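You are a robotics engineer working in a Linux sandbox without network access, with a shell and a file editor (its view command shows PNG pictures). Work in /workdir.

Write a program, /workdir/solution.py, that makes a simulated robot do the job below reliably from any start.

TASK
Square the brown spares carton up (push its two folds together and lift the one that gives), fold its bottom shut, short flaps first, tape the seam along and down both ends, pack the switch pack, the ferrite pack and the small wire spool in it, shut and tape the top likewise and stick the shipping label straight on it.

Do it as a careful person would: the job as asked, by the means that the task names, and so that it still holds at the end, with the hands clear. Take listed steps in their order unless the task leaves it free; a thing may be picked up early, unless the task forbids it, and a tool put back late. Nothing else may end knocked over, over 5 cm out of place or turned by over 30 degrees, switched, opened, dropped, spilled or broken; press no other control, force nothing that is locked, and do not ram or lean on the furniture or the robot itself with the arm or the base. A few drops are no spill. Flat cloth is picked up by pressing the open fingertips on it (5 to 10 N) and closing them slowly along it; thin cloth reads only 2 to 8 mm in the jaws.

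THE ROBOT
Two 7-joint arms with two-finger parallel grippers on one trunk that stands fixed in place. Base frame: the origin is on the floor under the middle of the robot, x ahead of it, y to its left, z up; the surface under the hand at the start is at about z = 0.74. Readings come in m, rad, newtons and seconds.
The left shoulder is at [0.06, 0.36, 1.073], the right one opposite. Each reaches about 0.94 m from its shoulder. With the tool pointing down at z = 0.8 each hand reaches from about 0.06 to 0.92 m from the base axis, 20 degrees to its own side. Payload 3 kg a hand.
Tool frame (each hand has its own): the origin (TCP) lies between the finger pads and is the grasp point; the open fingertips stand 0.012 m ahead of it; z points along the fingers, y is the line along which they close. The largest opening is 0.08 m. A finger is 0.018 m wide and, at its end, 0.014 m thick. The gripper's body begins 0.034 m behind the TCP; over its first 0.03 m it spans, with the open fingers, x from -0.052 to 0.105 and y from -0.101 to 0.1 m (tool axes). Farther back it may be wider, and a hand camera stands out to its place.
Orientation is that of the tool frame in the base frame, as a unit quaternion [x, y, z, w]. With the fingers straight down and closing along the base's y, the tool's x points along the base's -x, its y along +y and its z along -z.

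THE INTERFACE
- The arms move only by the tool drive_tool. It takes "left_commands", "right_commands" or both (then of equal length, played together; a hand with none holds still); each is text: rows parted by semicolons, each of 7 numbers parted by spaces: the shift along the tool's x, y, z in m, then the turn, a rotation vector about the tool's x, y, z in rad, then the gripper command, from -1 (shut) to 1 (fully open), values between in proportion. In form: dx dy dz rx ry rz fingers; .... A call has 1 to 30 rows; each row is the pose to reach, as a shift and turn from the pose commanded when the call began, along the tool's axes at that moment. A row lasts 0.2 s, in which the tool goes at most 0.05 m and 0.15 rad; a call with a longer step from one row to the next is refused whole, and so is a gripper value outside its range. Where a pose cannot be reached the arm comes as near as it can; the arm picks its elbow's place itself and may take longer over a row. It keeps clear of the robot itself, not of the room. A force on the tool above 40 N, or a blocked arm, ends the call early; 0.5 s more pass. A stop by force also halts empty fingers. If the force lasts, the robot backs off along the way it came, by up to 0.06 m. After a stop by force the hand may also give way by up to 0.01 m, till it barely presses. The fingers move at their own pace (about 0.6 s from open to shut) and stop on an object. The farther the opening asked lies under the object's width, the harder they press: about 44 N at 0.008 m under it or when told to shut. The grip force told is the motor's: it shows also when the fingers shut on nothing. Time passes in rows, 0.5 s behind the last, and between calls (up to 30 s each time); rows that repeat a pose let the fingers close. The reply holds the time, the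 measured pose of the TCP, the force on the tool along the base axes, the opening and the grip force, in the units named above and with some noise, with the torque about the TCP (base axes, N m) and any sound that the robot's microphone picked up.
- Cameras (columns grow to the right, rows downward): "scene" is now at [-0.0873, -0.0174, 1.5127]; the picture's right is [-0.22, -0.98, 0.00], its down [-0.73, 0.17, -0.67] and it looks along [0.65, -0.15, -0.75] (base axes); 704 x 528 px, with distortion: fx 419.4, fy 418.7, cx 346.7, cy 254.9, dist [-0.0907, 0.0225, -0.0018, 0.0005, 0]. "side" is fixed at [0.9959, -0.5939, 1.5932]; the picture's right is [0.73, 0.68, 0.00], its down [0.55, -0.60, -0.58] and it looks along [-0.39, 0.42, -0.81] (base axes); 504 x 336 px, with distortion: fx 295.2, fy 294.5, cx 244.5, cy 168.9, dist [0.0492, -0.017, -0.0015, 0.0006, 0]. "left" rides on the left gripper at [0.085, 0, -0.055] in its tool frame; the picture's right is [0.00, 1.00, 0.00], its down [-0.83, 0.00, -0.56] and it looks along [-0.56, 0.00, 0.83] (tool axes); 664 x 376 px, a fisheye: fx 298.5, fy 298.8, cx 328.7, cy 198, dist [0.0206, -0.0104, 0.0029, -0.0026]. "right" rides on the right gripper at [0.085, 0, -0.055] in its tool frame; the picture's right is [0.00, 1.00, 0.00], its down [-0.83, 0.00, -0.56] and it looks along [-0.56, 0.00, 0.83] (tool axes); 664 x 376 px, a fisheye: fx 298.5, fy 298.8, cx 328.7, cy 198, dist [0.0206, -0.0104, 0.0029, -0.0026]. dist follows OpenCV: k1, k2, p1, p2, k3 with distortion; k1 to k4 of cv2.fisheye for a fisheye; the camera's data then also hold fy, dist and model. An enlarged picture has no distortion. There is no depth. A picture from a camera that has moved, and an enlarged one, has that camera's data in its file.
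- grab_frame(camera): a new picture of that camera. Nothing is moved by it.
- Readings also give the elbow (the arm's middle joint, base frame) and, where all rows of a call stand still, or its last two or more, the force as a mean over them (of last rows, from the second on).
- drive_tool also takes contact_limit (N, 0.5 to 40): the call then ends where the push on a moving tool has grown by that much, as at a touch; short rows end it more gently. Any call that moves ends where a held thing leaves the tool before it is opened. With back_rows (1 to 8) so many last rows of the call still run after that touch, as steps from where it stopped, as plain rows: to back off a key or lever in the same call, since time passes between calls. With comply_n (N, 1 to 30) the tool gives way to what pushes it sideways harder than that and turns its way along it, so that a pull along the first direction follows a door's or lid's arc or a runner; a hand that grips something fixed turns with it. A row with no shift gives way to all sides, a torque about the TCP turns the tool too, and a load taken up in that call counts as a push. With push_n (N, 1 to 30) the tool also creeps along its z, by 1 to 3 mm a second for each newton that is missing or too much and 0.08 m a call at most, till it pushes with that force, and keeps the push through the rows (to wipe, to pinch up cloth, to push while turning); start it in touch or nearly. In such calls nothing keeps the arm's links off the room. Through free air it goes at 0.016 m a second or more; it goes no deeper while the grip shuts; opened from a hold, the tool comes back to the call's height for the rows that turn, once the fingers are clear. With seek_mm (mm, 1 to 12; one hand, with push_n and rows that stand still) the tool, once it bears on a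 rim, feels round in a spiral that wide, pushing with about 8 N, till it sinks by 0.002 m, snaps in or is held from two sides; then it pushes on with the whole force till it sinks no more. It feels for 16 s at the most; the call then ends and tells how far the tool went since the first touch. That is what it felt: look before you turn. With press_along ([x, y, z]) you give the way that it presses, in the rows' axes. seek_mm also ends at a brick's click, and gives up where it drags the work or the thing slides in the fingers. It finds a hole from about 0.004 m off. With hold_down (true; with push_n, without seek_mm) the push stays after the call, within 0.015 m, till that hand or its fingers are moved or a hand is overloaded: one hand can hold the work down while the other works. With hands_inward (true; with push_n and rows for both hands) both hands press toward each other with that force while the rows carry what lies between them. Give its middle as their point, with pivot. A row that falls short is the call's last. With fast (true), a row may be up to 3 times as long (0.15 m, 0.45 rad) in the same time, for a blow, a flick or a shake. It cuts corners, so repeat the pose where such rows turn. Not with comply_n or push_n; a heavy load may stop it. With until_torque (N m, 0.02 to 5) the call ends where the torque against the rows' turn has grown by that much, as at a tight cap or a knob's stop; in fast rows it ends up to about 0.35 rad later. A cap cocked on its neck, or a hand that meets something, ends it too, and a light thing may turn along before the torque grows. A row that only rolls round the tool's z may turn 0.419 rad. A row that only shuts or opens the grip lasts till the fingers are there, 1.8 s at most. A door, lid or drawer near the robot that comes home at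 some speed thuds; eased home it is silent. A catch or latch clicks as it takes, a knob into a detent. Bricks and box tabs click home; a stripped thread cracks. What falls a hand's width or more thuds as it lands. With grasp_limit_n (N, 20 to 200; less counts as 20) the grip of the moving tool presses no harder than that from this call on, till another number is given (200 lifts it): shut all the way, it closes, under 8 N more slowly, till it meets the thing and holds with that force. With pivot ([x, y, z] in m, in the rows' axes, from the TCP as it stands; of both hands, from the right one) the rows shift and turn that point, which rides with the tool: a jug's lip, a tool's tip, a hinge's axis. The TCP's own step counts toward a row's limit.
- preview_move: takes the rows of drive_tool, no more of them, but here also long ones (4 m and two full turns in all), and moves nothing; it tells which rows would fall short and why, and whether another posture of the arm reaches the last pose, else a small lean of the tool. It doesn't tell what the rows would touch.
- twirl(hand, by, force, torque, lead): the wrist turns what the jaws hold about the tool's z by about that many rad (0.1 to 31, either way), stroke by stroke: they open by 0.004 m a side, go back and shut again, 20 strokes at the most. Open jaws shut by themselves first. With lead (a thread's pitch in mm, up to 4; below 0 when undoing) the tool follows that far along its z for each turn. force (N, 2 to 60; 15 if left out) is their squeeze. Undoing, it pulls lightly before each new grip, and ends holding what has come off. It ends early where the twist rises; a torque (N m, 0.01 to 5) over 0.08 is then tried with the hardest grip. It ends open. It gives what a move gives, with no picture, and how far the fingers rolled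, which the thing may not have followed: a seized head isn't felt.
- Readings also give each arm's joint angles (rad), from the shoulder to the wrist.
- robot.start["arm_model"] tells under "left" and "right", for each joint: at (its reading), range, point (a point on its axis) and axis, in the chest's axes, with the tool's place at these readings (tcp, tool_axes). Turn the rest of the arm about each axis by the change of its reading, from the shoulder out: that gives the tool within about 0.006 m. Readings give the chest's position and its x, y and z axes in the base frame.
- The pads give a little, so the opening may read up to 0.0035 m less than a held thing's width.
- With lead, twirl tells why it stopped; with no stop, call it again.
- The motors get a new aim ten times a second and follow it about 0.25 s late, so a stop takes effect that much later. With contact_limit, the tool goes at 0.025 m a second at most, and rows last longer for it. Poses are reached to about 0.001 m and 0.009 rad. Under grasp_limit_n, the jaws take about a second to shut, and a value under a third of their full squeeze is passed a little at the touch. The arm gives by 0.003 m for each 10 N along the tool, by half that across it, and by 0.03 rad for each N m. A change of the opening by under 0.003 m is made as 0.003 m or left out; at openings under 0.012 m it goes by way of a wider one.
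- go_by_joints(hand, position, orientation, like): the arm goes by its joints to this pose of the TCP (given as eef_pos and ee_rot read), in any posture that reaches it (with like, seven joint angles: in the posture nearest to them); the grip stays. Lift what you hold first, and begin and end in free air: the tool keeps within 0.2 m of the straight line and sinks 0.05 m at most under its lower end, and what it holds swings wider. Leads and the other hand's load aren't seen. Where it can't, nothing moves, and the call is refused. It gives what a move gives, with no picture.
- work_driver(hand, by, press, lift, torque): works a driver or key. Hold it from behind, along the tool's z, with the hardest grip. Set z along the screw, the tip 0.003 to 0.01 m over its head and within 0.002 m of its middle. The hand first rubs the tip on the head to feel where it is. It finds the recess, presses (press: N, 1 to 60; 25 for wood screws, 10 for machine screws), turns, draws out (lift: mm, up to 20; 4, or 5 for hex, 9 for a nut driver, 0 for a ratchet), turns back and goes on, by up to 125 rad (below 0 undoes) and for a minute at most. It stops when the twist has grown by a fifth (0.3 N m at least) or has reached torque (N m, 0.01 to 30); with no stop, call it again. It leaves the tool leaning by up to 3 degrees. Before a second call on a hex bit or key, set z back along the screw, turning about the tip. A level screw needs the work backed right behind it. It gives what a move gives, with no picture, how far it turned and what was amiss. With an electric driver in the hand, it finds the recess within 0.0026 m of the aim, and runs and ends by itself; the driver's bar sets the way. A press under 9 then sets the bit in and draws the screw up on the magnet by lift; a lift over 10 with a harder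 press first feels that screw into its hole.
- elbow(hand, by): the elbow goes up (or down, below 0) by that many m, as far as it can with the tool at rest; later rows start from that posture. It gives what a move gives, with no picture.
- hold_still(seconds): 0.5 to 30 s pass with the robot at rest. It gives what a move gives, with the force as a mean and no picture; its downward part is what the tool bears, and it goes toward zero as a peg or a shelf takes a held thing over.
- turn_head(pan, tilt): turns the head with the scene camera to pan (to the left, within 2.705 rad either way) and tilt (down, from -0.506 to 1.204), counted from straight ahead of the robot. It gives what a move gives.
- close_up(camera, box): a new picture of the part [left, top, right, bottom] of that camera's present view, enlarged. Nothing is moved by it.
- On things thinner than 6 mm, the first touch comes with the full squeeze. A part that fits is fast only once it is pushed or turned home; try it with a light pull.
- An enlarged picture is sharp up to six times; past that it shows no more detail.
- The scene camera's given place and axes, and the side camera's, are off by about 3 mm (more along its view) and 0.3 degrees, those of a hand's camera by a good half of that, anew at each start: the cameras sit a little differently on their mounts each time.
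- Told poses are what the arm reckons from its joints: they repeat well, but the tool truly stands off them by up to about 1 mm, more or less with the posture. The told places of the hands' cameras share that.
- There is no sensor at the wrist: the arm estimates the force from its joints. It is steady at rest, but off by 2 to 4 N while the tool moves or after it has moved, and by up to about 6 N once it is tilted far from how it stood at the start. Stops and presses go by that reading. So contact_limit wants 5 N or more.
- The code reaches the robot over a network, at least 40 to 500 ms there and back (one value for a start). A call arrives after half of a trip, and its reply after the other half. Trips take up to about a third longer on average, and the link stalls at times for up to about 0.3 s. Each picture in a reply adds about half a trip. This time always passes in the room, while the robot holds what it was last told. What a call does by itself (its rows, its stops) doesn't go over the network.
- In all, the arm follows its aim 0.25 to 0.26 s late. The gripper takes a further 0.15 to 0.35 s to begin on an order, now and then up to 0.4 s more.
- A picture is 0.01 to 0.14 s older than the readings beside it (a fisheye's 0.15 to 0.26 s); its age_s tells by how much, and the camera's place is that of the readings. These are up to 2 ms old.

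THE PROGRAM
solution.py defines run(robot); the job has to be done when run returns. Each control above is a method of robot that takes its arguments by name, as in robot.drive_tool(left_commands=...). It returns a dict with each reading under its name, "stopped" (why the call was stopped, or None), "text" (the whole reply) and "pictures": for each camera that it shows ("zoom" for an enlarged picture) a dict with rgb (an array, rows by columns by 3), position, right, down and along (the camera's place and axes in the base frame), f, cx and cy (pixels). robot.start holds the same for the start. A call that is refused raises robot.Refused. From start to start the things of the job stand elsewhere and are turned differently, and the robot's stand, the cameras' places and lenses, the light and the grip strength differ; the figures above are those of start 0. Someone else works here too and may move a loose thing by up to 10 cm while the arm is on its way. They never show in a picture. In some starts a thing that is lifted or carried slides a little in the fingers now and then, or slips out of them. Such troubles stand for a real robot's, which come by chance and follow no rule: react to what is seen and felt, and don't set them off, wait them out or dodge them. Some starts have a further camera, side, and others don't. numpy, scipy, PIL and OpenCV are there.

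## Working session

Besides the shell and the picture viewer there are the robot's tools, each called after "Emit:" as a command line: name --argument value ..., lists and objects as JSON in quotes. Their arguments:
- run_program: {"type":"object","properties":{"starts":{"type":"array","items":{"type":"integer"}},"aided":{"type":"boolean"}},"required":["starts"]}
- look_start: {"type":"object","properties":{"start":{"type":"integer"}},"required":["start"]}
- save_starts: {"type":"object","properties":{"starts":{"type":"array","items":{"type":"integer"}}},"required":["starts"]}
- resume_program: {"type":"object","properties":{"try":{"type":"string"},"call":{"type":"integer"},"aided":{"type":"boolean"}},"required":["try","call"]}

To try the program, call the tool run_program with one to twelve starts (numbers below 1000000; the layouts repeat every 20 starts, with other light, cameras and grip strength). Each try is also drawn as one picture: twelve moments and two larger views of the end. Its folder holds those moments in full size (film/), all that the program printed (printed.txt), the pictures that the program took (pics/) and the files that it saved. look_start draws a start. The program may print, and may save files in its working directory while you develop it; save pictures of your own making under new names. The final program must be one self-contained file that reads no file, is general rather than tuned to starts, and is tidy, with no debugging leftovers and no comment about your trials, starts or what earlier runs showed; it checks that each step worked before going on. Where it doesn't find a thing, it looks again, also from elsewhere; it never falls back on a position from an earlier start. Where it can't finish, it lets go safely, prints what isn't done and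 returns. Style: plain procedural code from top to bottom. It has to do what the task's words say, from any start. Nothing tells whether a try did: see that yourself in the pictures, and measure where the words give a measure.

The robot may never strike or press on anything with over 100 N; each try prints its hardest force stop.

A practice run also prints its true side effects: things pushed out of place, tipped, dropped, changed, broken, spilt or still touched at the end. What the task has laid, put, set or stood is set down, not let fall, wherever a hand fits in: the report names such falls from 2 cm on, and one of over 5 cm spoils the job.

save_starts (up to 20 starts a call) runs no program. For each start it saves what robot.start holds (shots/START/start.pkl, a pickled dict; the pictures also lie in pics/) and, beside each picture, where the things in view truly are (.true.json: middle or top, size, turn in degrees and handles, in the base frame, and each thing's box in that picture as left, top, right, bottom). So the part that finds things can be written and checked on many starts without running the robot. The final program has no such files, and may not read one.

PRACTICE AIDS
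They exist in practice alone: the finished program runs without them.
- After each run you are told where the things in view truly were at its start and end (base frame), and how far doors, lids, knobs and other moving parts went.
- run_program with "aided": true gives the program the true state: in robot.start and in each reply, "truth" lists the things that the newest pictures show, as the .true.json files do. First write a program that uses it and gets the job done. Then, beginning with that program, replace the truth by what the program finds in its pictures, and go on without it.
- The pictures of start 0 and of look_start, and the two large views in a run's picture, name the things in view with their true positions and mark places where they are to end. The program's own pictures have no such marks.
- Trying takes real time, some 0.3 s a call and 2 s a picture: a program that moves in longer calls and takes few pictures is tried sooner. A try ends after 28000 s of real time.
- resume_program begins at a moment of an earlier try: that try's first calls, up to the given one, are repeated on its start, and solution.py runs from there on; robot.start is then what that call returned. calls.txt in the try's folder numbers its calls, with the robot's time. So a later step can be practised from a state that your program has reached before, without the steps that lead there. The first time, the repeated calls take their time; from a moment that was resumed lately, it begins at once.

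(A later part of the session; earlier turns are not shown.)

```bash
cd /workdir; cat dev/p2_vision.py
```

```text
# ---------------------------------------------------------------- seeing
#
# A thing is a set of slabs (a centre and three half edges each) that follow from its values: x, y, turn, and
# for the carton its shear and flap angles. It is found by laying its outline on the colour edges in pictures.

BROWN, RED, BLUE, WHITE = vec(1, 0, -1), vec(0.7, -1.4, 0.7), vec(-1, 0, 1), vec(0.4, 0.4, 0.4)


def pixels(picture, points):
    """The columns and rows in which the points show; far outside for points out of view."""
    x, y, z = np.moveaxis((points - picture['position']) @ np.array([picture[k] for k in ('right', 'down', 'along')]).T, -1, 0)
    off = np.hypot(x, y) + 1e-9
    angle, k = np.arctan2(off, z), picture['dist']
    if picture['model'] == 'fisheye':
        scale = angle * np.polyval([*k[::-1], 1], angle ** 2) / off
        x, y, shown = x * scale, y * scale, angle < 1.08
    else:
        x, y, shown = x / z, y / z, angle < 1
        r2 = x * x + y * y
        scale = np.polyval([k[4], k[1], k[0], 1], r2)
        x, y = x * scale + 2 * k[2] * x * y + k[3] * (r2 + 2 * x * x), y * scale + k[2] * (r2 + 2 * y * y) + 2 * k[3] * x * y
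    return np.float32(np.where(shown, [picture['cx'] + picture['f'] * x, picture['cy'] + picture['fy'] * y], -9999))


def picture_of(camera):
    """A new picture, with the logarithm of its colours."""
    picture = call('grab_frame', camera=camera)['pictures'][camera]
    return dict(picture, name=camera, log=np.log(cv2.GaussianBlur(picture['rgb'].astype(np.float32), (0, 0), 0.7) + 8))


def pictures_of(*cameras):
    """New pictures whose colours are NaN where an arm is in the way."""
    pictures = [picture_of(camera) for camera in cameras]
    for picture in pictures:
        for hand in HANDS:
            centres, radii = arm_balls(hand, reading(hand, 'joint angles')[None])[0], BALLS[:, 4]
            if hand == picture['name']:
                (point, axes), half = pose_of(hand), reading(hand, 'width') / 2 + 0.007
                centres, radii = point + [axes @ vec(0, y, z) for y in (-half, half) for z in (0.003, -0.01, -0.023)], 0.012
            sizes = picture['f'] * radii / np.linalg.norm(centres - picture['position'], axis=1)
            for (column, row), size in zip(pixels(picture, centres).T, sizes):
                cv2.circle(picture['log'], (int(column), int(row)), int(size), [np.nan] * 3, -1)
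    return pictures


def tint_at(picture, colour, points):
    """How strongly the picture shows the colour at the points; NaN where it does not show them."""
    return (cv2.remap(picture['log'], *pixels(picture, points), cv2.INTER_LINEAR, borderValue=[np.nan] * 3) * colour).sum(-1)


def block(centre, size, turn=0):
    return [centre, *(rot(Z, turn) * size / 2).T]


def disc(centre, radius, height):
    return [block(centre, vec(2 * radius * 0.99, 2 * radius * 0.2, height), turn) for turn in np.arange(0, 180, 22.5)]


def on_table(slabs, values):
    slabs = np.array(slabs) @ rot(Z, values[2]).T
    slabs[:, 0] += (values[0], values[1], TABLE)
    return slabs


def carton_slabs(shear, upper, lower):
    """The carton about the middle of its walls; upper holds the angles of the near, far, left and right flap."""
    s, c = sincos(shear)
    slabs = []
    for (across, along, out, half), angle in zip([(-0.11 * X, 0.075 * vec(c, s, 0), vec(-s, c, 0), 0.042),
                                                  (0.11 * X, 0.075 * vec(c, s, 0), vec(s, -c, 0), 0.042),
                                                  (0.075 * vec(c, s, 0), 0.11 * X, Y, 0.0455),
                                                  (-0.075 * vec(c, s, 0), 0.11 * X, -Y, 0.0455)], upper):
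        middle = across + SKIN * out
        slabs.append([middle, along, SKIN * out, half * Z])
        for end, (sf, cf) in ((Z, sincos(angle)), (-Z, sincos(lower))):
            tip = (cf * end - sf * out) * FLAP / 2
            slabs.append([middle + half * end + tip, along * 0.985, SKIN * (cf * out + sf * end), tip])
    return np.array(slabs)


def lying_carton(values):
    s, c = sincos(values[3])
    slabs = carton_slabs(values[3], [0] * 4, 0) @ np.array([-Y, Z, -X])
    slabs[:, 0] += (0, -0.075 * c, 0.075 * s + 2 * SKIN)
    return on_table(slabs, values)


def standing_carton(values):
    slabs = carton_slabs(values[3], values[4:], 0 if box['rim'] == HIGH_RIM else 90)
    slabs[:, 0, 2] += box['rim'] - 0.0455
    return on_table(slabs, values)


def edge_marks(slabs):
    """Places along all edges: the slab's number, the edge's axis, and the shares of the slab's four vectors."""
    marks = []
    for number, axis in itertools.product(range(len(slabs)), range(3)):
        count = int(np.linalg.norm(slabs[number, 1 + axis]) / 0.004)
        for share, a, b in itertools.product((2 * np.arange(count) + 1) / max(count, 1) - 1, (-1, 1), (-1, 1)):
            marks.append((number, axis, 1, *np.roll((share, a, b), axis)))
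    marks = np.array(marks)
    return marks[:, 0].astype(int), marks[:, 1].astype(int), marks[:, 2:]


def form_of(shape, parts, **facts):
    """A form in which a thing may lie. Its parts are pairs of slabs and a colour; each shows against the later ones."""
    slabs, colours, ranks = zip(*[(slab, colour, rank) for rank, (part, colour) in enumerate(parts) for slab in part])
    marks = edge_marks(np.array(slabs))
    return dict(facts, shape=shape, marks=marks, colours=np.array(colours)[marks[0]], ranks=np.array(ranks))


def rigid(slabs, colour, **facts):
    return form_of(lambda values: on_table(slabs, values), [(slabs, colour)], **facts)


def pack_forms(colour, length, width, height):
    """A pack flat or on its side, showing by its top alone or as a whole."""
    return [rigid([block((size[2] - deep / 2) * Z, vec(*size[:2], deep))], colour, size=size)
            for size in (vec(length, width, height), vec(length, height, width)) for deep in (0.001, size[2])]


def gun_frame(values, roll, pitch, height):
    """The tape gun's origin and axes: x runs from the handle to the roller, z away from the side plate."""
    axes = rot(Z, values[2]) @ rot(Y, pitch + values[3] * (roll != 0)) @ rot(X, roll)
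    return vec(*values[:2], TABLE + height) - axes @ ROLL, axes


def gun_form(*lie):
    """The gun, rolled about its handle; its values are the place of the tape roll, the turn and a further pitch."""
    def shape(values):
        origin, axes = gun_frame(values, *lie)
        return np.array(red + tape + plate) @ axes.T + np.outer([1, 0, 0, 0], origin)

    red = [block(vec(-0.0875, -0.017, 0), vec(0.131, *size)) for size in ((0.022, 0.024), (0.012, 0.034))] + disc(ROLL, 0.036, 0.049)
    tape = disc(ROLL, 0.054, 0.048) + [block(vec(0.088, -0.054, 0), vec(0.12, 0.002, 0.048), -9.5)]
    plate = [[vec(0.0125, -0.003, -0.028), vec(0.0525, -0.004, 0), 0.031 * Y, 0.001 * Z],
             [vec(0.1, -0.028, -0.028), vec(0.045, -0.026, 0), vec(0.008, 0.015, 0), 0.001 * Z]]
    return form_of(shape, [(red, RED), (tape, BROWN), (plate, 0 * WHITE)], lie=lie)


ROLL, ROLLER = vec(0.037, 0.009, 0), vec(0.1425, -0.051, -0.001)  # in the gun's own axes
LYING, STANDING = (form_of(shape, [(carton_slabs(90, [0] * 4, 0), BROWN)]) for shape in (lying_carton, standing_carton))
FORMS = {'switch pack': pack_forms(WHITE, 0.1, 0.052, 0.034),
         'ferrite pack': pack_forms(BLUE, 0.09, 0.05, 0.032),
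         'small wire spool': [rigid(disc(0.031 * Z, 0.027, 0.002), WHITE, size=vec(0.054, 0.054, 0.032)),
                              rigid(np.array(disc(0.027 * Y, 0.023, 0.028)) @ rot(X, 90).T, RED, size=vec(0.054, 0.032, 0.054))],
         'shipping label': [rigid([block(0.075 * Z, vec(0.1, 0.07, 0.001))], WHITE / 2.5)],
         'stuck label': [rigid([block((LOW_RIM + SKIN) * Z, vec(0.1, 0.07, 0.001))], BLUE)],
         'tape gun': [gun_form(0, 0, 0.029), gun_form(180, -6, 0.032), gun_form(90, -6.8, 0.056), gun_form(-90, -21, 0.054)]}
FLAT_GUN = FORMS['tape gun'][0]


def marked(slabs, marks):
    return np.einsum('ij,ijk->ik', marks[2], slabs[marks[0]])


def rank_seen(form, slabs, eye, points):
    """Which part the line of sight through each point meets first; infinity where it meets none."""
    inverse = np.linalg.inv(slabs[:, 1:])
    origin, ray = (eye - slabs[:, :1]) @ inverse, (points - eye) @ inverse + 1e-12
    a, b = (-1 - origin) / ray, (1 - origin) / ray
    entry = np.minimum(a, b).max(2)
    met = entry < np.maximum(a, b).min(2)
    return np.where(met.any(0), form['ranks'][np.where(met, entry, np.inf).argmin(0)], np.inf)


def outline(form, slabs, eye):
    """The marks that lie on a part's outline as seen from the eye: their numbers, places and outward normals."""
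    marks = form['marks']
    points = marked(slabs, marks)
    normals = np.cross(slabs[marks[0], 1 + marks[1]], points - eye)
    normals /= np.linalg.norm(normals, axis=1, keepdims=True) + 1e-12
    sides = sum((rank_seen(form, slabs, eye, points + step * normals) <= form['ranks'][marks[0]]) * -np.sign(step)
                for step in (-0.005, -0.0008, 0.0008, 0.007))
    chosen = np.flatnonzero((abs(sides) == 2) & form['colours'].any(1))
    return chosen, points[chosen], normals[chosen] * np.sign(sides[chosen, None])


def search(form, pictures, guess, span, turns):
    """The values at which the outline matches best, within span of the guess and at the given turns."""
    step, best = max(0.008, span / 25), (-np.inf, guess)
    shifts = np.array([(x, y, 0) for x, y in itertools.product(np.arange(-span, span + 1e-6, step), repeat=2)])
    for turn in turns:
        values, score = guess + turn * np.eye(len(guess))[2], 0
        for picture in pictures:
            chosen, points, normals = (a[::1 + len(a) // 60] for a in outline(form, form['shape'](values), picture['position']))
            inner, outer = (tint_at(picture, form['colours'][chosen], points + side * 0.8 * step * normals + shifts[:, None])
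                            for side in (-1, 1))
            score = score + np.nan_to_num(np.interp(inner - outer, [-0.1, 0.3, 1.3, 1.7], [-0.1, 0.3, 0.3, 0.1]), nan=0.05).mean(1)
        if score.max() > best[0]:
            best = score.max(), values + np.r_[shifts[score.argmax(), :2], np.zeros(len(guess) - 2)]
    return best[1]


def fit(form, pictures, guess, spread):
    """Refines the values and the cameras' small offsets; also gives the share of the outline that is matched."""
    shape, marks, count = form['shape'], form['marks'], len(guess)
    doubt = np.r_[spread, np.repeat([0.008 if p['name'] == 'scene' else 0.0018 for p in pictures], 3)]
    state_of_fit = np.zeros(len(doubt))
    for span in (0.02, 0.014, 0.009, 0.006, 0.004, 0.004):
        values, offsets = guess + (state_of_fit * doubt)[:count], (state_of_fit * doubt)[count:].reshape(-1, 3)
        slabs, rows, misses, shown = shape(values), [], [], 0
        slopes = np.stack([marked(shape(values + 0.01 * d) - slabs, marks) * 100 for d in np.diag(spread)], 1)
        for number, (picture, offset) in enumerate(zip(pictures, offsets)):
            chosen, points, normals = outline(form, slabs, picture['position'])
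            if not len(chosen):
                continue
            steps, colour = np.linspace(-span, span, 41), form['colours'][chosen, None]
            across = (points + offset)[:, None] + steps[:, None] * normals[:, None]
            width = max(span / 6, 0.003 if picture['name'] == 'scene' else 0.001) * normals[:, None]
            drop = tint_at(picture, colour, across - width) - tint_at(picture, colour, across + width)
            shown += np.isfinite(drop[:, 20]).sum()
            drop = np.nan_to_num(drop)
            peak = (np.minimum(drop, 0.35) + 0.2 * drop - 0.1 * (steps / span) ** 2).argmax(1)
            good = (drop[np.arange(len(peak)), peak] > 0.15) & (abs(peak - 20) < 20)
            row = np.zeros((len(peak), len(doubt)))
            row[:, :count] = np.einsum('ijk,ik->ij', slopes[chosen], normals)
            row[:, count + 3 * number:count + 3 * number + 3] = normals * doubt[count + 3 * number]
            rows.append(row[good])
            misses.append(steps[peak[good]])
        if not rows:
            return guess, 0.0
        rows, misses, change = np.vstack(rows), np.concatenate(misses), 0 * state_of_fit
        for tolerance in span * vec(1, 0.5, 0.3, 0.25, 0.25):
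            weighted = rows.T / (1 + ((misses - rows @ change) / tolerance) ** 2) ** 2 / 0.003 ** 2
            change = np.linalg.solve(weighted @ rows + np.eye(len(doubt)), weighted @ misses - state_of_fit)
        state_of_fit = state_of_fit + change
    return guess + (state_of_fit * doubt)[:count], (abs(misses - rows @ change) < 0.002).sum() / max(shown, 20)


def look_for(choices, spread, cameras, span, turns, enough):
    """Fits each pair of a form and a guess, the likeliest first, and searches around them if none fits well enough."""
    state['pictures'] = pictures = pictures_of(*cameras)
    fits = [(*fit(form, pictures, guess, spread[:len(guess)]), form) for form, guess in choices]
    for form, guess in choices:
        if max(match for _, match, _ in fits) < enough:
            fits.append((*fit(form, pictures, search(form, pictures, guess, span, turns), spread[:len(guess)]), form))
    fits.sort(key=lambda result: result[1] + 0.1 * (result[2] is choices[0][0]))
    trace(pictures, fits)
    return fits[-1]


def face(point):
    ahead = point - vec(-0.1, 0, 1.5)
    call('turn_head', pan=float(np.arctan2(ahead[1], ahead[0])), tilt=float(np.arctan2(-ahead[2], np.hypot(*ahead[:2]))))


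def find(name, choices, span, turns):
    """Looks for a thing from the head, then with the hands out of the way, then also from a hand before and beside it."""
    x, y = choices[0][1][:2]
    hand = 'left' if y > -0.15 else 'right'
    before, beside = (vec(0.42, y, 1.15), lean(-X)), (vec(np.clip(x, 0.4, 0.6), y + 0.08 * SIDE[hand], 1.1), lean(SIDE[hand] * Y))
    for view, least in ((None, 0.8), (None, 0.7), (before, 0.6), (beside, 0.55)):
        if view:
            bring({hand: [view]}, {hand: 1})
        values, match, form = look_for(choices, vec(0.02, 0.02, 10, 8, 8, 8, 8, 8), ['scene', hand] if view else ['scene'], span, turns, 0.88)
        if match > least:
            room[name], lies[name] = values, form
            return
        clear_away(*HANDS)
        face(vec(x, y, TABLE))
    raise RuntimeError('the %s was not found' % name)


def see_near(name, hand):
    """Looks at a thing from the hand over it; gives how far it lies from where it was thought to."""
    choices = [(form, room[name]) for form in sorted(FORMS[name], key=lambda form: form is not lies[name])]
    values, match, form = look_for(choices, vec(0.02, 0.02, 10, 8), [hand], 0.11, range(-45, 46, 9), 0.66)
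    check(match > 0.58, 'the %s is not where it was' % name)
    shift = np.linalg.norm((values - room[name])[:2])
    room[name], lies[name] = values, form
    return shift


def box_values():
    return vec(*box['foot'][:2], bearing(box['axes'][:, 0]), box['shear'], *box['flaps'])


def put_box(values):
    box.update(foot=vec(*values[:2], TABLE), axes=rot(Z, values[2]), shear=values[3])


def see_lying(*shears, from_above=True):
    """Looks at the flat or opened carton; gives how far it lies from where it was thought to."""
    if from_above:
        bring({hand: [lookout(hand, 0, 0.17 * SIDE[hand] - 0.075, 0.26)] for hand in HANDS}, dict.fromkeys(HANDS, 1))
    before = box['foot']
    values, match, _ = look_for([(LYING, np.r_[box_values()[:3], shear]) for shear in shears],
                                vec(0.02, 0.02, 5, max(shears) / 4), HANDS + ('scene',), 0.14, range(-30, 31, 6), 0.75)
    check(match > 0.5, 'the carton was not seen lying')
    put_box(values)
    return np.linalg.norm(box['foot'] - before)


def see_standing(hands=HANDS, doubt=(3, 10, 10, 10, 10), others=(), **expected):
    """Looks down on the standing carton from its sides and from the head; others are further ways its flaps may stand."""
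    box.update(expected)
    if hands:
        bring({hand: [lookout(hand, 0, 0.12 * SIDE[hand], box['rim'] + 0.19)] for hand in hands}, dict.fromkeys(hands, 1))
    choices = [(STANDING, np.r_[box_values()[:4], flaps]) for flaps in (box['flaps'], *others)]
    values, match, _ = look_for(choices, vec(0.02, 0.02, 5, *doubt), (hands or HANDS) + ('scene',), 0.14, range(-30, 31, 10), 0.65)
    check(match > 0.5, 'the carton was not seen standing')
    put_box(values)
    box['flaps'] = values[4:]


def tape_is_whole():
    """Looks in from both ends at the seam and the end walls; all along, the tape shows in another shade than the card."""
    path = [(u, SKIN) for u in np.arange(-0.1, 0.11, 0.02)] + [(HALF_LENGTH + SKIN, -down) for down in (0.012, 0.028, 0.047)]
    tints = []
    rise(['left'])
    for end in (-1, 1):
        bring({'right': [placed((vec(0.13 * end, -0.03, box['rim'] + 0.07), lean(end * X, 10)))]}, {'right': 1})
        see_standing((), (3, 2, 2, 4, 4), flaps=[90] * 4)
        across = np.outer([-0.04, -0.012, 0.012, 0.04], box['axes'][:, 1] + box['axes'][:, 0] / np.tan(np.radians(box['shear'])))
        points = np.array([on_box(end * u, 0, box['rim'] + z) + across for u, z in path])
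        tints.append(np.linalg.norm([tint_at(state['pictures'][1], colour, points) @ vec(-0.5, 0.5, 0.5, -0.5) for colour in np.eye(3)], axis=0))
    near, far = tints
    note('tape %s' % ' / '.join(' '.join('%.0f' % (100 * v) for v in row) for row in tints), False)
    return not (np.r_[np.fmax(near[:11], far[10::-1]), near[11:13], far[11:13]] < 0.08).any()


def see_inside(name):
    """Where along the carton the latest pictures show the thing's colour in it, if they do."""
    colour, level, least = {'switch pack': (BLUE, -0.3, 60), 'ferrite pack': (BLUE, 0.3, 40), 'small wire spool': (RED, 0.3, 4)}[name]
    grid = np.stack(np.meshgrid(np.arange(-0.1, 0.101, 0.004), np.arange(-0.064, 0.065, 0.004), [0.04]), -1)[:, :, 0]
    shown = np.zeros(grid.shape[:2], bool)
    for picture in state['pictures']:
        eye = (picture['position'] - box['foot']) @ box['axes']
        at_rim = grid + (eye - grid) * (LOW_RIM - 0.04) / (eye[2] - 0.04)
        shown |= (tint_at(picture, colour, grid @ box['axes'].T + box['foot']) > level) & (abs(at_rim[..., :2]) < (0.104, 0.07)).all(-1)
    note('inside %s %d' % (name, shown.sum()), False)
    return grid[shown, 0].mean() if shown.sum() >= least else None


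def see_handle():
    """The depth of the gun's handle in the jaws and its tilt, from how wide it shows in the hand's camera."""
    picture, (point, axes) = picture_of('right'), pose_of('right')
    eye = (picture['position'] - point) @ axes
    middles, steps = np.array([(x, 0, -0.022) for x in np.arange(0.01, 0.07, 0.002)]), np.arange(0, 0.05, 0.0001)[:, None]
    lit = tint_at(picture, WHITE / 1.2, middles[:, None] @ axes.T + point)[:, 0] > np.log(28)
    if lit.sum() < 22:  # the handle has swung against the camera and darkens its picture
        return -0.008, 13.5
    spans = sum(np.cumprod(tint_at(picture, RED, (middles[:, None] + steps * way) @ axes.T + point) > 0.2, 1).sum(1) * 0.0001
                for way in (Y, -Y))
    shown = np.flatnonzero(lit * np.cumprod(spans[::-1] > 0.008)[::-1])[2:]
    check(len(shown) > 7, 'the tape gun does not show in the jaws')
    slope, depth = np.polyfit(*(eye + (middles[shown] - eye) * 0.022 / spans[shown, None]).T[::2], 1)
    return depth + 0.0125, -np.degrees(np.arctan(slope))
```

```bash
cd /workdir; sed -n 1,420p dev/p3_job.py
```

```text
# ---------------------------------------------------------------- setting the carton up

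# Fingers, body, camera and wrist, with some room about them: least x, most x, most |y| and most z in the tool's axes.
HAND_PARTS = np.array([(-0.017, 0.017, 0.058, 0.016), (-0.028, 0.028, 0.108, -0.032), (-0.06, 0.118, 0.03, -0.046), (-0.06, 0.06, 0.06, -0.1)])
FEEDER = np.array([block(vec(0.033, 0, 0.0375), vec(0.12, 0.118, 0.075)), block(0.075 * Z, vec(0.1, 0.07, 0.001))])
FEEDER_MARKS = edge_marks(FEEDER)


def fingertip_at(point, normal, axes, half_span=0.0):
    """The pose in which the nearest edge of the fingertips touches a surface at the point."""
    into = axes.T @ -normal
    return point - axes @ vec(0.008 * np.tanh(4 * into[0]), half_span * np.tanh(4 * into[1]), 0.012), axes


def on_flap(out, angle, radius, along=0.0):
    """A point on the outer face of an upper flap (0 degrees: upright, 90: shut) and the face's normal."""
    s, c = sincos(angle)
    if abs(out[0]) > 0.5:
        hinge = (box['rim'] - 0.004) * Z + out * HALF_LENGTH + along * Y
    else:
        hinge = box['rim'] * Z + out * HALF_WIDTH + along * X
    normal = c * out + s * Z
    return hinge + radius * (c * Z - s * out) + SKIN * normal, normal


def together(pose_for, *values):
    return {hand: [pose_for(hand, *np.atleast_1d(v)) for v in values] for hand in HANDS}


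def joined(*goals):
    return {hand: sum((way[hand] for way in goals), []) for hand in goals[0]}


def survey():
    """Finds the carton and the tape gun, and picks a place for the work within the carton's own patch of table."""
    box.update(foot=vec(0.57, -0.15, TABLE), axes=np.eye(3), rim=HIGH_RIM, top=0.02, flaps=[0] * 4, goods={})
    room['back'] = 0.75
    find('carton', [(LYING, vec(0.57, -0.15, 0, 2))], 0.32, range(-36, 37, 6))
    put_box(room['carton'])
    x, y = box['foot'][:2]
    near, aside = np.clip(0.54, x - 0.038, x + 0.035), max(y - 0.07, -0.27)
    turn = min(28, np.interp(near, [0.485, 0.53, 0.57, 0.6], [24, 21, 12, 3]) + np.interp(aside, [-0.25, -0.1], [0, 7]))
    room.update(back=x + 0.275, start=box['foot'], station=dict(foot=vec(near - 0.012, aside, TABLE), axes=rot(Z, turn)))
    find('tape gun', [(FLAT_GUN, vec(x + 0.08, y - 0.37, 0, 0))], 0.22, range(-48, 49, 8))


def obstacles():
    """Points along the edges of the standing carton and the label feeder."""
    points = marked(standing_carton(box_values()), STANDING['marks'])[::2]
    return np.r_[points, marked(on_table(FEEDER, room['shipping label']), FEEDER_MARKS)] if 'shipping label' in room else points


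def crowding(pose, points):
    """How many of the points the hand meets as it comes to that pose along its fingers."""
    x, y, z = ((points - pose[0]) @ pose[1]).T[..., None]
    least, most, wide, deep = HAND_PARTS.T
    return ((x > least) & (x < most) & (abs(y) < wide) & (z < deep)).sum()


def slide(hand, pose, opening, by):
    """Draws a thing over the table, with the fingertips on its top in that pose."""
    bring({hand: [back(pose, 0.16), pose, shifted(pose, by)]}, {hand: opening})
    move(hand, back(up(pose, 0.01), 0.03), up(pose, 0.01), step=0.02)
    check(move(hand, up(pose, -0.012), step=0.0008, contact_limit=5)['stopped'], 'there is nothing under the fingers')
    move(hand, up(aim(hand), -0.002), step=0.001)
    move(hand, shifted(aim(hand), by), step=0.006, push_n=8, press_along=downward(hand))
    note('drawn')
    move(hand, up(aim(hand), 0.01), back(up(aim(hand), 0.01), 0.12))


def draw_clear(name, hand, height, by):
    """Slides a thing of that height, with the hand leaning so that it has room."""
    def way(degrees, direction):
        pose = fingertip_at(vec(*room[name][:2], TABLE + height), Z, lean(box['axes'] @ rot(Z, direction) @ X, degrees))
        return {hand: [pose, shifted(pose, by), back(pose, 0.1)]}

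    points = obstacles()
    counts = {choice: sum(crowding(pose, points) for pose in way(*choice)[hand])
              for choice in itertools.product((-15, -35, 28), range(0, 360, 30))}
    slide(hand, way(*easiest(way, [choice for choice in counts if counts[choice] == min(counts.values())]))[hand][0], -0.6, by)
    room[name] = np.r_[room[name][:2] + by[:2], room[name][2:]]


def make_room():
    """Draws the flat carton to its own patch of table, with room for a hand toward the tape gun and the right shoulder."""
    roll, across, place = vec(*room['tape gun'][:2], TABLE), box['axes'][:, 1], room['start']
    if place[0] < 0.5 and place[1] < -0.12:
        place = vec(0.53, *place[1:])
    by = place + across * max(0, 0.366 + (roll - place) @ across) - box['foot']
    if np.linalg.norm(by) > 0.03 or by @ across > 0.01:
        hand = 'left' if box['foot'][1] > -0.08 else 'right'
        clear_away(OTHER[hand])
        slide(hand, placed(fingertip_at(vec(0, -0.075, 0.0105), Z, lean(SIDE[hand] * Y))), 0.2, by)
        see_lying(2)


def push_folds():
    """Pushes the flat carton's two folds together and lifts the right one, which gives."""
    def edge(hand, y, z, degrees):
        axes = lean(SIDE[hand] * Y, degrees)
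        return placed((vec(along, y, z) - axes @ vec(-0.0088, 0, 0.012), axes))

    def beside(hand, height):
        return edge(hand, 0.121, 0.004 + height, 6) if hand == 'left' else edge(hand, -0.271, 0.008 + height, 4)

    def at(hand, angle):
        s, c = sincos(angle)
        if hand == 'left':
            return edge(hand, 0.101 + np.interp(angle, [12, 40], [0, 0.007]) + max(0, 0.034 - 0.068 * c / max(s, 0.1)), 0.004, 6)
        return edge(hand, -0.101 - 0.15 * c - np.interp(angle, [12, 40], [0, 0.006]), 0.003 + 0.15 * s, 4)

    along = 0
    bring(joined(together(beside, 0.06, 0), together(at, 2, 45, 93)), {'left': -1, 'right': -1})
    check(see_lying(2, from_above=False) < 0.012, 'the carton has been moved')
    for along in (0, 0.03, -0.03):
        go(together(beside, 0.06), step=0.02)
        if not go(together(beside, 0), step=0.0025, contact_limit=10)['stopped']:
            break
        go({hand: [up(aim(hand), 0.02)] for hand in HANDS})
    else:
        raise RuntimeError('the fingers have no room beside the folds')
    go(together(at, 2), step=0.004)
    box['top'] = 0.15
    play(together(at, *np.arange(3, 31, 1.5), *range(33, 94, 3), *range(88, 54, -5)))
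    move('right', shifted(aim('right'), box['axes'] @ vec(0, -0.05, 0)), step=0.02)
    go({'left': [up(aim('left'), 0.2)], 'right': [up(aim('right'), 0.15)]})
    see_lying(36, 2)
    check(box['shear'] > 20, 'the carton has not opened')


def flap_pinch(hand, outward, shear, leaning):
    """The pose that holds the hand's own long flap, spread by outward, of the carton standing at that shear."""
    side = SIDE[hand]
    (s, c), (ss, cs) = sincos(outward), sincos(shear)
    point = vec(side * (HALF_WIDTH * cs - 0.085), side * (HALF_WIDTH * ss + 0.058 * s), HIGH_RIM + 0.058 * c)
    return placed((point, rot(X, -side * outward) @ lean(-side * X, leaning)))


def stand_up():
    """Takes the opened carton by a long bottom flap and stands it on its top flaps at the place for the work."""
    shear, axes, found = box['shear'], box['axes'], dict(box)
    s, c = sincos(shear)

    def way(leaning):
        if lies['carton'] is STANDING:
            taking = [up(flap_pinch('left', 0, shear, leaning), height) for height in (0.1, 0.05, 0, 0.02, 0.04)]
        else:
            pinch = on_box(-0.0455 - 0.057, 0.085 - 0.15 * c, 0.005 + 0.15 * s)
            pitched = [axes @ rot(Y, pitch - 90) @ lean(Y, leaning) for pitch in (45, 35, 60)]
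            taking = [(pinch + axes @ vec(-0.05, 0.03, 0.10), pitched[0]), (pinch + axes @ vec(-0.05, 0, 0.005), pitched[1]),
                      (pinch, pitched[1]), (pinch + vec(0.02, 0, 0.08), pitched[1]),
                      (pinch + vec(0.07, 0.03, 0.20), rot(Z, -30) @ pitched[2])]
        box.update(room['station'])
        standing = flap_pinch('left', 0, shear, leaning)
        box.update(found)
        return {'left': taking + [up(standing, 0.065), standing]}

    clear_away('right')
    *taking, standing = way(*easiest(way, [(0,), (15,), (30,)]))['left']
    bring({'left': taking + [standing]}, {'left': 0.5})
    move('left', taking[1])
    move('left', taking[2], step=0.02)
    take_hold('left', 'carton', 0.0015, 0.007)
    box['top'] = HIGH_RIM + FLAP
    move('left', taking[3], step=0.012)
    note('lifted')
    move('left', *taking[4:], step=0.03)
    move('left', up(standing, 0.012), step=0.02)
    note('hanging')
    move('left', up(standing, -0.015), contact_limit=5)
    release('left', 0.3)
    move('left', up(standing, 0.07), step=0.02)
    box.update(room['station'], shear=min(shear + 5, 90))
    note('standing')


def square_up():
    """Holds both long flaps and bends the carton past square, so that it springs back square."""
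    shear = box['shear']

    def parts(*leanings):
        def at(hand, outward, angle, away=0.0, lift=0.0):
            return up(back(flap_pinch(hand, outward, angle, leanings[hand == 'right']), away), lift)

        spread = max(0, -np.mean(box['flaps'][2:]))
        return (together(at, (25, shear, 0, 0.065), (spread, shear, 0, 0.065), (spread, shear)),
                together(at, *[(max(a, spread), shear + 0.4 * a) for a in (10, 20, 30, 40)],
                         *[(40, t) for t in np.linspace(shear + 30, 137, 7)]),
                together(at, *[(40, t) for t in range(130, 89, -10)], (30, 90), (20, 90)),
                together(at, (20, 90, 0.05), (20, 90, 0.05, 0.05)))

    coming, bending, easing, leaving = parts(*easiest(lambda *c: joined(*parts(*c)), [(30, 15), (15, 15), (15, 30), (0, 30), (30, 0)]))
    bring(joined(coming, bending, easing, leaving), {'left': 0.4, 'right': 0.4})
    go(coming, step=0.02)
    set_grips({'left': -1, 'right': -1})
    check(min(reading(hand, 'width') for hand in HANDS) > 0.0015, 'a long flap was missed')
    note('pinched')
    go(bending, step=0.012)
    note('bent')
    go(easing, step=0.012)
    set_grips({'left': -0.3, 'right': -0.3})
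    go(leaving, slack=0.1)
    see_standing(doubt=(8, 5, 5, 10, 10), shear=90, flaps=[0, 0, -20, -20])
    check(abs(box['shear'] - 90) < 7, 'the carton is not square')


def set_up():
    if state['try']:
        guess = box_values()[:3]
        find('carton', [(LYING, np.r_[guess, shear]) for shear in (2, 36)]
             + [(STANDING, np.r_[guess, shear, [0] * 4]) for shear in (42, 90)], 0.24, range(-90, 91, 10))
        put_box(room['carton'])
    if lies['carton'] is LYING:
        see_lying(box['shear'])
        if box['shear'] < 20:
            make_room()
            push_folds()
        stand_up()
    else:
        see_standing(doubt=(10, 5, 5, 15, 15), flaps=room['carton'][4:])
        off = np.linalg.norm(box['foot'] - room['station']['foot']) + np.linalg.norm(box['axes'] - room['station']['axes']) / 5
        if off > 0.06:
            stand_up()
    see_standing(doubt=(10, 5, 5, 8, 8))
    square_up()


# ---------------------------------------------------------------- folding the flaps

def spread_long_flaps():
    """Bends both long flaps outward, so that the hands get at the short flaps and into the carton."""
    def at(hand, angle, lift=0.0):
        out = SIDE[hand] * Y
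        point, normal = on_flap(out, -angle, 0.056)
        return up(placed(fingertip_at(point - 2 * SKIN * normal, -normal, lean(out, np.interp(angle, [0, 90], [22, 10])))), lift)

    if max(box['flaps'][2:]) > -40:
        bring(together(at, (-15, 0.08), -15, 45, 105, (55, 0.12)), {'left': -1, 'right': -1})
        go(together(at, -15), step=0.02)
        play(together(at, *range(-10, 106, 5), 105))
        go(together(at, 80, 55, (55, 0.12)), step=0.02)
        see_standing(flaps=[*box['flaps'][:2], -54, -54])
        check(max(box['flaps'][2:]) < -40, 'the long flaps do not stay spread')


def crease_short_flaps():
    """Pushes both short flaps shut at once, so that the carton stays put; they spring half way back."""
    def at(hand, angle, lift=0.0):
        side = SIDE[hand]
        point, normal = on_flap(-side * X, angle, np.interp(angle, [0, 80], [0.062, 0.052]))
        return up(placed(fingertip_at(point, normal, lean(side * unit(vec(-1, 1, 0)), 35 if side > 0 else 8), 0.012)), lift)

    bring(together(at, (-15, 0.06), -15, 45, 90, (35, 0.06)), {'left': -1, 'right': -1})
    go(together(at, -15), step=0.02)
    play(together(at, *range(-10, 91, 5), 90))
    go(together(at, 75, 55, 35), step=0.015)
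    go(together(at, (35, 0.06)))
    see_standing(flaps=[48, 48, *box['flaps'][2:]])
    check(min(box['flaps'][:2]) > 38, 'the short flaps are not creased')


def holder(u, v, height, yaw=0):
    """The left hand's pose with its open fingertips on the shut flaps."""
    return placed(fingertip_at(vec(u, v, box['rim'] + SKIN + height), Z, rot(Z, yaw) @ lean(Y, 45)))


def fold_long_flaps():
    """Folds the long flaps over the short ones; the left hand ends holding both of them down."""
    def at(hand, angle, out=0.0, lift=0.0):
        side = SIDE[hand]
        radius = np.interp(angle, [-50, 45, 90], [0.066, 0.056, 0.03 if side > 0 else 0.04])
        pose = fingertip_at(*on_flap(side * Y, angle, radius, -0.04 * side), lean(side * Y, 45 if side > 0 else 35))
        return placed(shifted(pose, vec(0, side * out, lift)))

    def astride(angle, lift=0.0):
        point = on_flap(Y, angle, np.interp(angle, [50, 90], [0.066, 0.0605]))[0]
        return holder(-0.045, point[1] - 0.016, point[2] - box['rim'] - SKIN + lift, 20)

    def on_short_flaps(height):
        axes = lean(-Y, 21, -X)
        return placed((vec(0.068, -0.042, box['rim'] - 0.002 + height) - axes @ vec(0, -0.03, 0.012), axes))

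    left, right = np.array(box['flaps'][2:]) - 12
    holding = [on_short_flaps(height) for height in (0.08, 0, 0, 0, 0.09) if max(left, right) < 0]
    around = [placed((vec(0.04, -0.17, box['rim'] + 0.12), lean(-Y, 35))), at('right', right, 0.03, 0.02), at('right', right, 0.015)]
    bring({'left': [at('left', left, 0.05, 0.09), at('left', left, 0.03, 0.01), at('left', 20)] + [at('left', 85)] * 5
           + [at('left', 40, 0, 0.01), astride(45), astride(90), holder(-0.04, 0.06, 0)],
           'right': holding + around[:2] + [at('right', 85)] * 4 + around[:1]}, {'left': 1, 'right': 0.5})
    if holding:
        move('right', on_short_flaps(0.02), step=0.015)
        move('right', on_short_flaps(-0.002), step=0.01)
        note('short flaps held')
    move('left', at('left', left, 0.03, 0.01), at('left', left, 0.015), step=0.025)
    play({'left': [at('left', angle) for angle in np.linspace(left, 85, 30)]})
    bear_down('left', 6)
    note('left flap')
    if holding:
        move('right', holding[-1])
    move('right', *around, grip=0.6, step=0.03)
    play({'right': [at('right', angle) for angle in np.linspace(right, 85, 30)]})
    bear_down('right', 10)
    note('right flap')
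    move('left', *[at('left', angle) for angle in (75, 60, 45)], at('left', 40, 0, 0.01), astride(45, 0.01), step=0.015)
    play({'left': [astride(angle) for angle in np.linspace(45, 88, 16)]})
    bear_down('left', 9)
    move('right', up(aim('right'), 0.01), shifted(aim('right'), box['axes'] @ vec(0, -0.05, 0.10)))
    note('taken over')
    see_standing(('right',), (3, 2, 2, 4, 4), [[88, 88, 88, 55]], flaps=[88] * 4)
    check(min(box['flaps']) > 80, 'the long flaps are not held shut')
    box['top'] = box['rim'] + 0.01


# ---------------------------------------------------------------- the tape gun

END = HALF_LENGTH + SKIN + 0.012  # the roller's axis when it touches an end wall


def gun_grasp(depth, tilt):
    """The right hand's pose in the gun's axes: on the handle, as close to the gun's weight as there is room."""
    axes = tool(-Z, Y) @ rot(Y, -tilt)
    return vec(-0.033, -0.017, 0) - depth * axes[:, 2], axes


def with_gun(origin, axes):
    point, hand_axes = state['gun grasp']
    return origin + axes @ point, axes @ hand_axes


def gun_flat(place):
    return with_gun(*gun_frame(room[place], *FLAT_GUN['lie']))


def handle_end(place, form):
    """The pose that holds the end of the handle from above, with the camera away from the roll."""
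    origin, axes = gun_frame(room[place], *form['lie'])
    return vec(*(origin + axes @ vec(-0.133, -0.017, 0))[:2], TABLE + 0.016), lean(rot(Z, room[place][2]) @ -X)


def gun_at(u, height, tilt, v=0.0):
    """The hand's pose with the roller at that height over the rim; the handle leans toward the robot by tilt."""
    s, c = sincos(tilt)
    axes = np.stack([s * X - c * Z, c * X + s * Z, -Y], 1)
    return placed(with_gun(vec(u, v, box['rim'] + height) - axes @ ROLLER, axes))


def hover(name, hand, grasp):
    """Looks at a thing from above and again from close by, following it if it has been moved meanwhile."""
    for _ in range(3):
        see_near(name, hand)
        move(hand, up(grasp(), 0.065))
        if see_near(name, hand) < 0.008:
            return
        move(hand, up(grasp(), 0.12))
    raise RuntimeError('the %s does not lie still' % name)


def take_gun(grasp, onward, name, newtons):
    """Takes the gun as it lies, in a posture that suits the way that follows."""
    form = lies['tape gun']
    bring({'right': [up(grasp(), 0.12), grasp()] + onward}, {'right': 0.4})
    hover('tape gun', 'right', grasp)
    check(lies['tape gun'] is form, 'the tape gun lies another way')
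    room.setdefault('gun home', room['tape gun'])
    move('right', up(grasp(), 0.04), step=0.02)
    come_to('right', grasp())
    width = 0.034 if form['lie'][0] % 180 else 0.022
    take_hold('right', name, width - 0.004, width + 0.003, newtons)
    move('right', up(grasp(), 0.03), step=0.01)


def see_gun_in_hand():
    depth, tilt = see_handle()
    state['gun grasp'] = gun_grasp(depth, tilt)
    note('handle %.1f %.4f grip %.0f' % (-np.degrees(np.arcsin(-state['gun grasp'][1][0, 2])), state['gun grasp'][0][2], reading('right', 'grip_force')), False)
    return depth


def roller_place():
    """Where the roller is along the seam, and how high over the rim."""
    (point, axes), (grasp, grasp_axes) = aim('right'), state['gun grasp']
    u, _, height = (point + axes @ grasp_axes.T @ (ROLLER - grasp) - box['foot']) @ box['axes']
    return u, height - box['rim']


def put_gun_back():
    """Draws the gun clear of the carton and lays it where it was first taken."""
    if abs(aim('right')[1][2, 2]) < 0.7:
        u, height = roller_place()
        if height < 0.05:
            out = shifted(aim('right'), box['axes'][:, 0] * np.sign(u) * max(0, END + 0.012 - abs(u)) * (height < 0.005))
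            move('right', out, up(out, 0.05 - height), step=0.015, slack=0.1)
        move('right', gun_at(0.55 - box['foot'][0], box['top'] - box['rim'] + 0.06, 0, -0.12), step=0.04, slack=0.1)
    home = gun_flat('gun home')
    move('right', up(home, 0.2), up(home, 0.12), step=0.04)
    move('right', up(home, 0.02), step=0.012)
    move('right', up(home, -0.001), contact_limit=8)
    release('right', 0.1)
    move('right', up(home, 0.12))
    room['tape gun'], lies['tape gun'] = room['gun home'], FLAT_GUN
    see_near('tape gun', 'right')
    check(gun_is_home(), 'the tape gun does not lie as it lay')
    del room['gun home']


def gun_is_home():
    off = room['tape gun'] - room['gun home']
    return lies['tape gun'] is FLAT_GUN and np.linalg.norm(off[:2]) < 0.025 and abs(wrap(off[2])) < 12


def swinging(start, goal, long_way):
    """Level poses from the start to the goal that turn about the vertical, the short or the long way round."""
    angle = wrap(bearing(goal[1][:, 1]) - bearing(start[1][:, 1]))
    angle -= 360 * np.sign(angle) * long_way
    return [(start[0] + (goal[0] - start[0]) * min(1, 2 * share), rot(Z, angle * share) @ start[1]) for share in np.linspace(0, 1, 7)]


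def carry_gun_home():
    def way(long_way):
```

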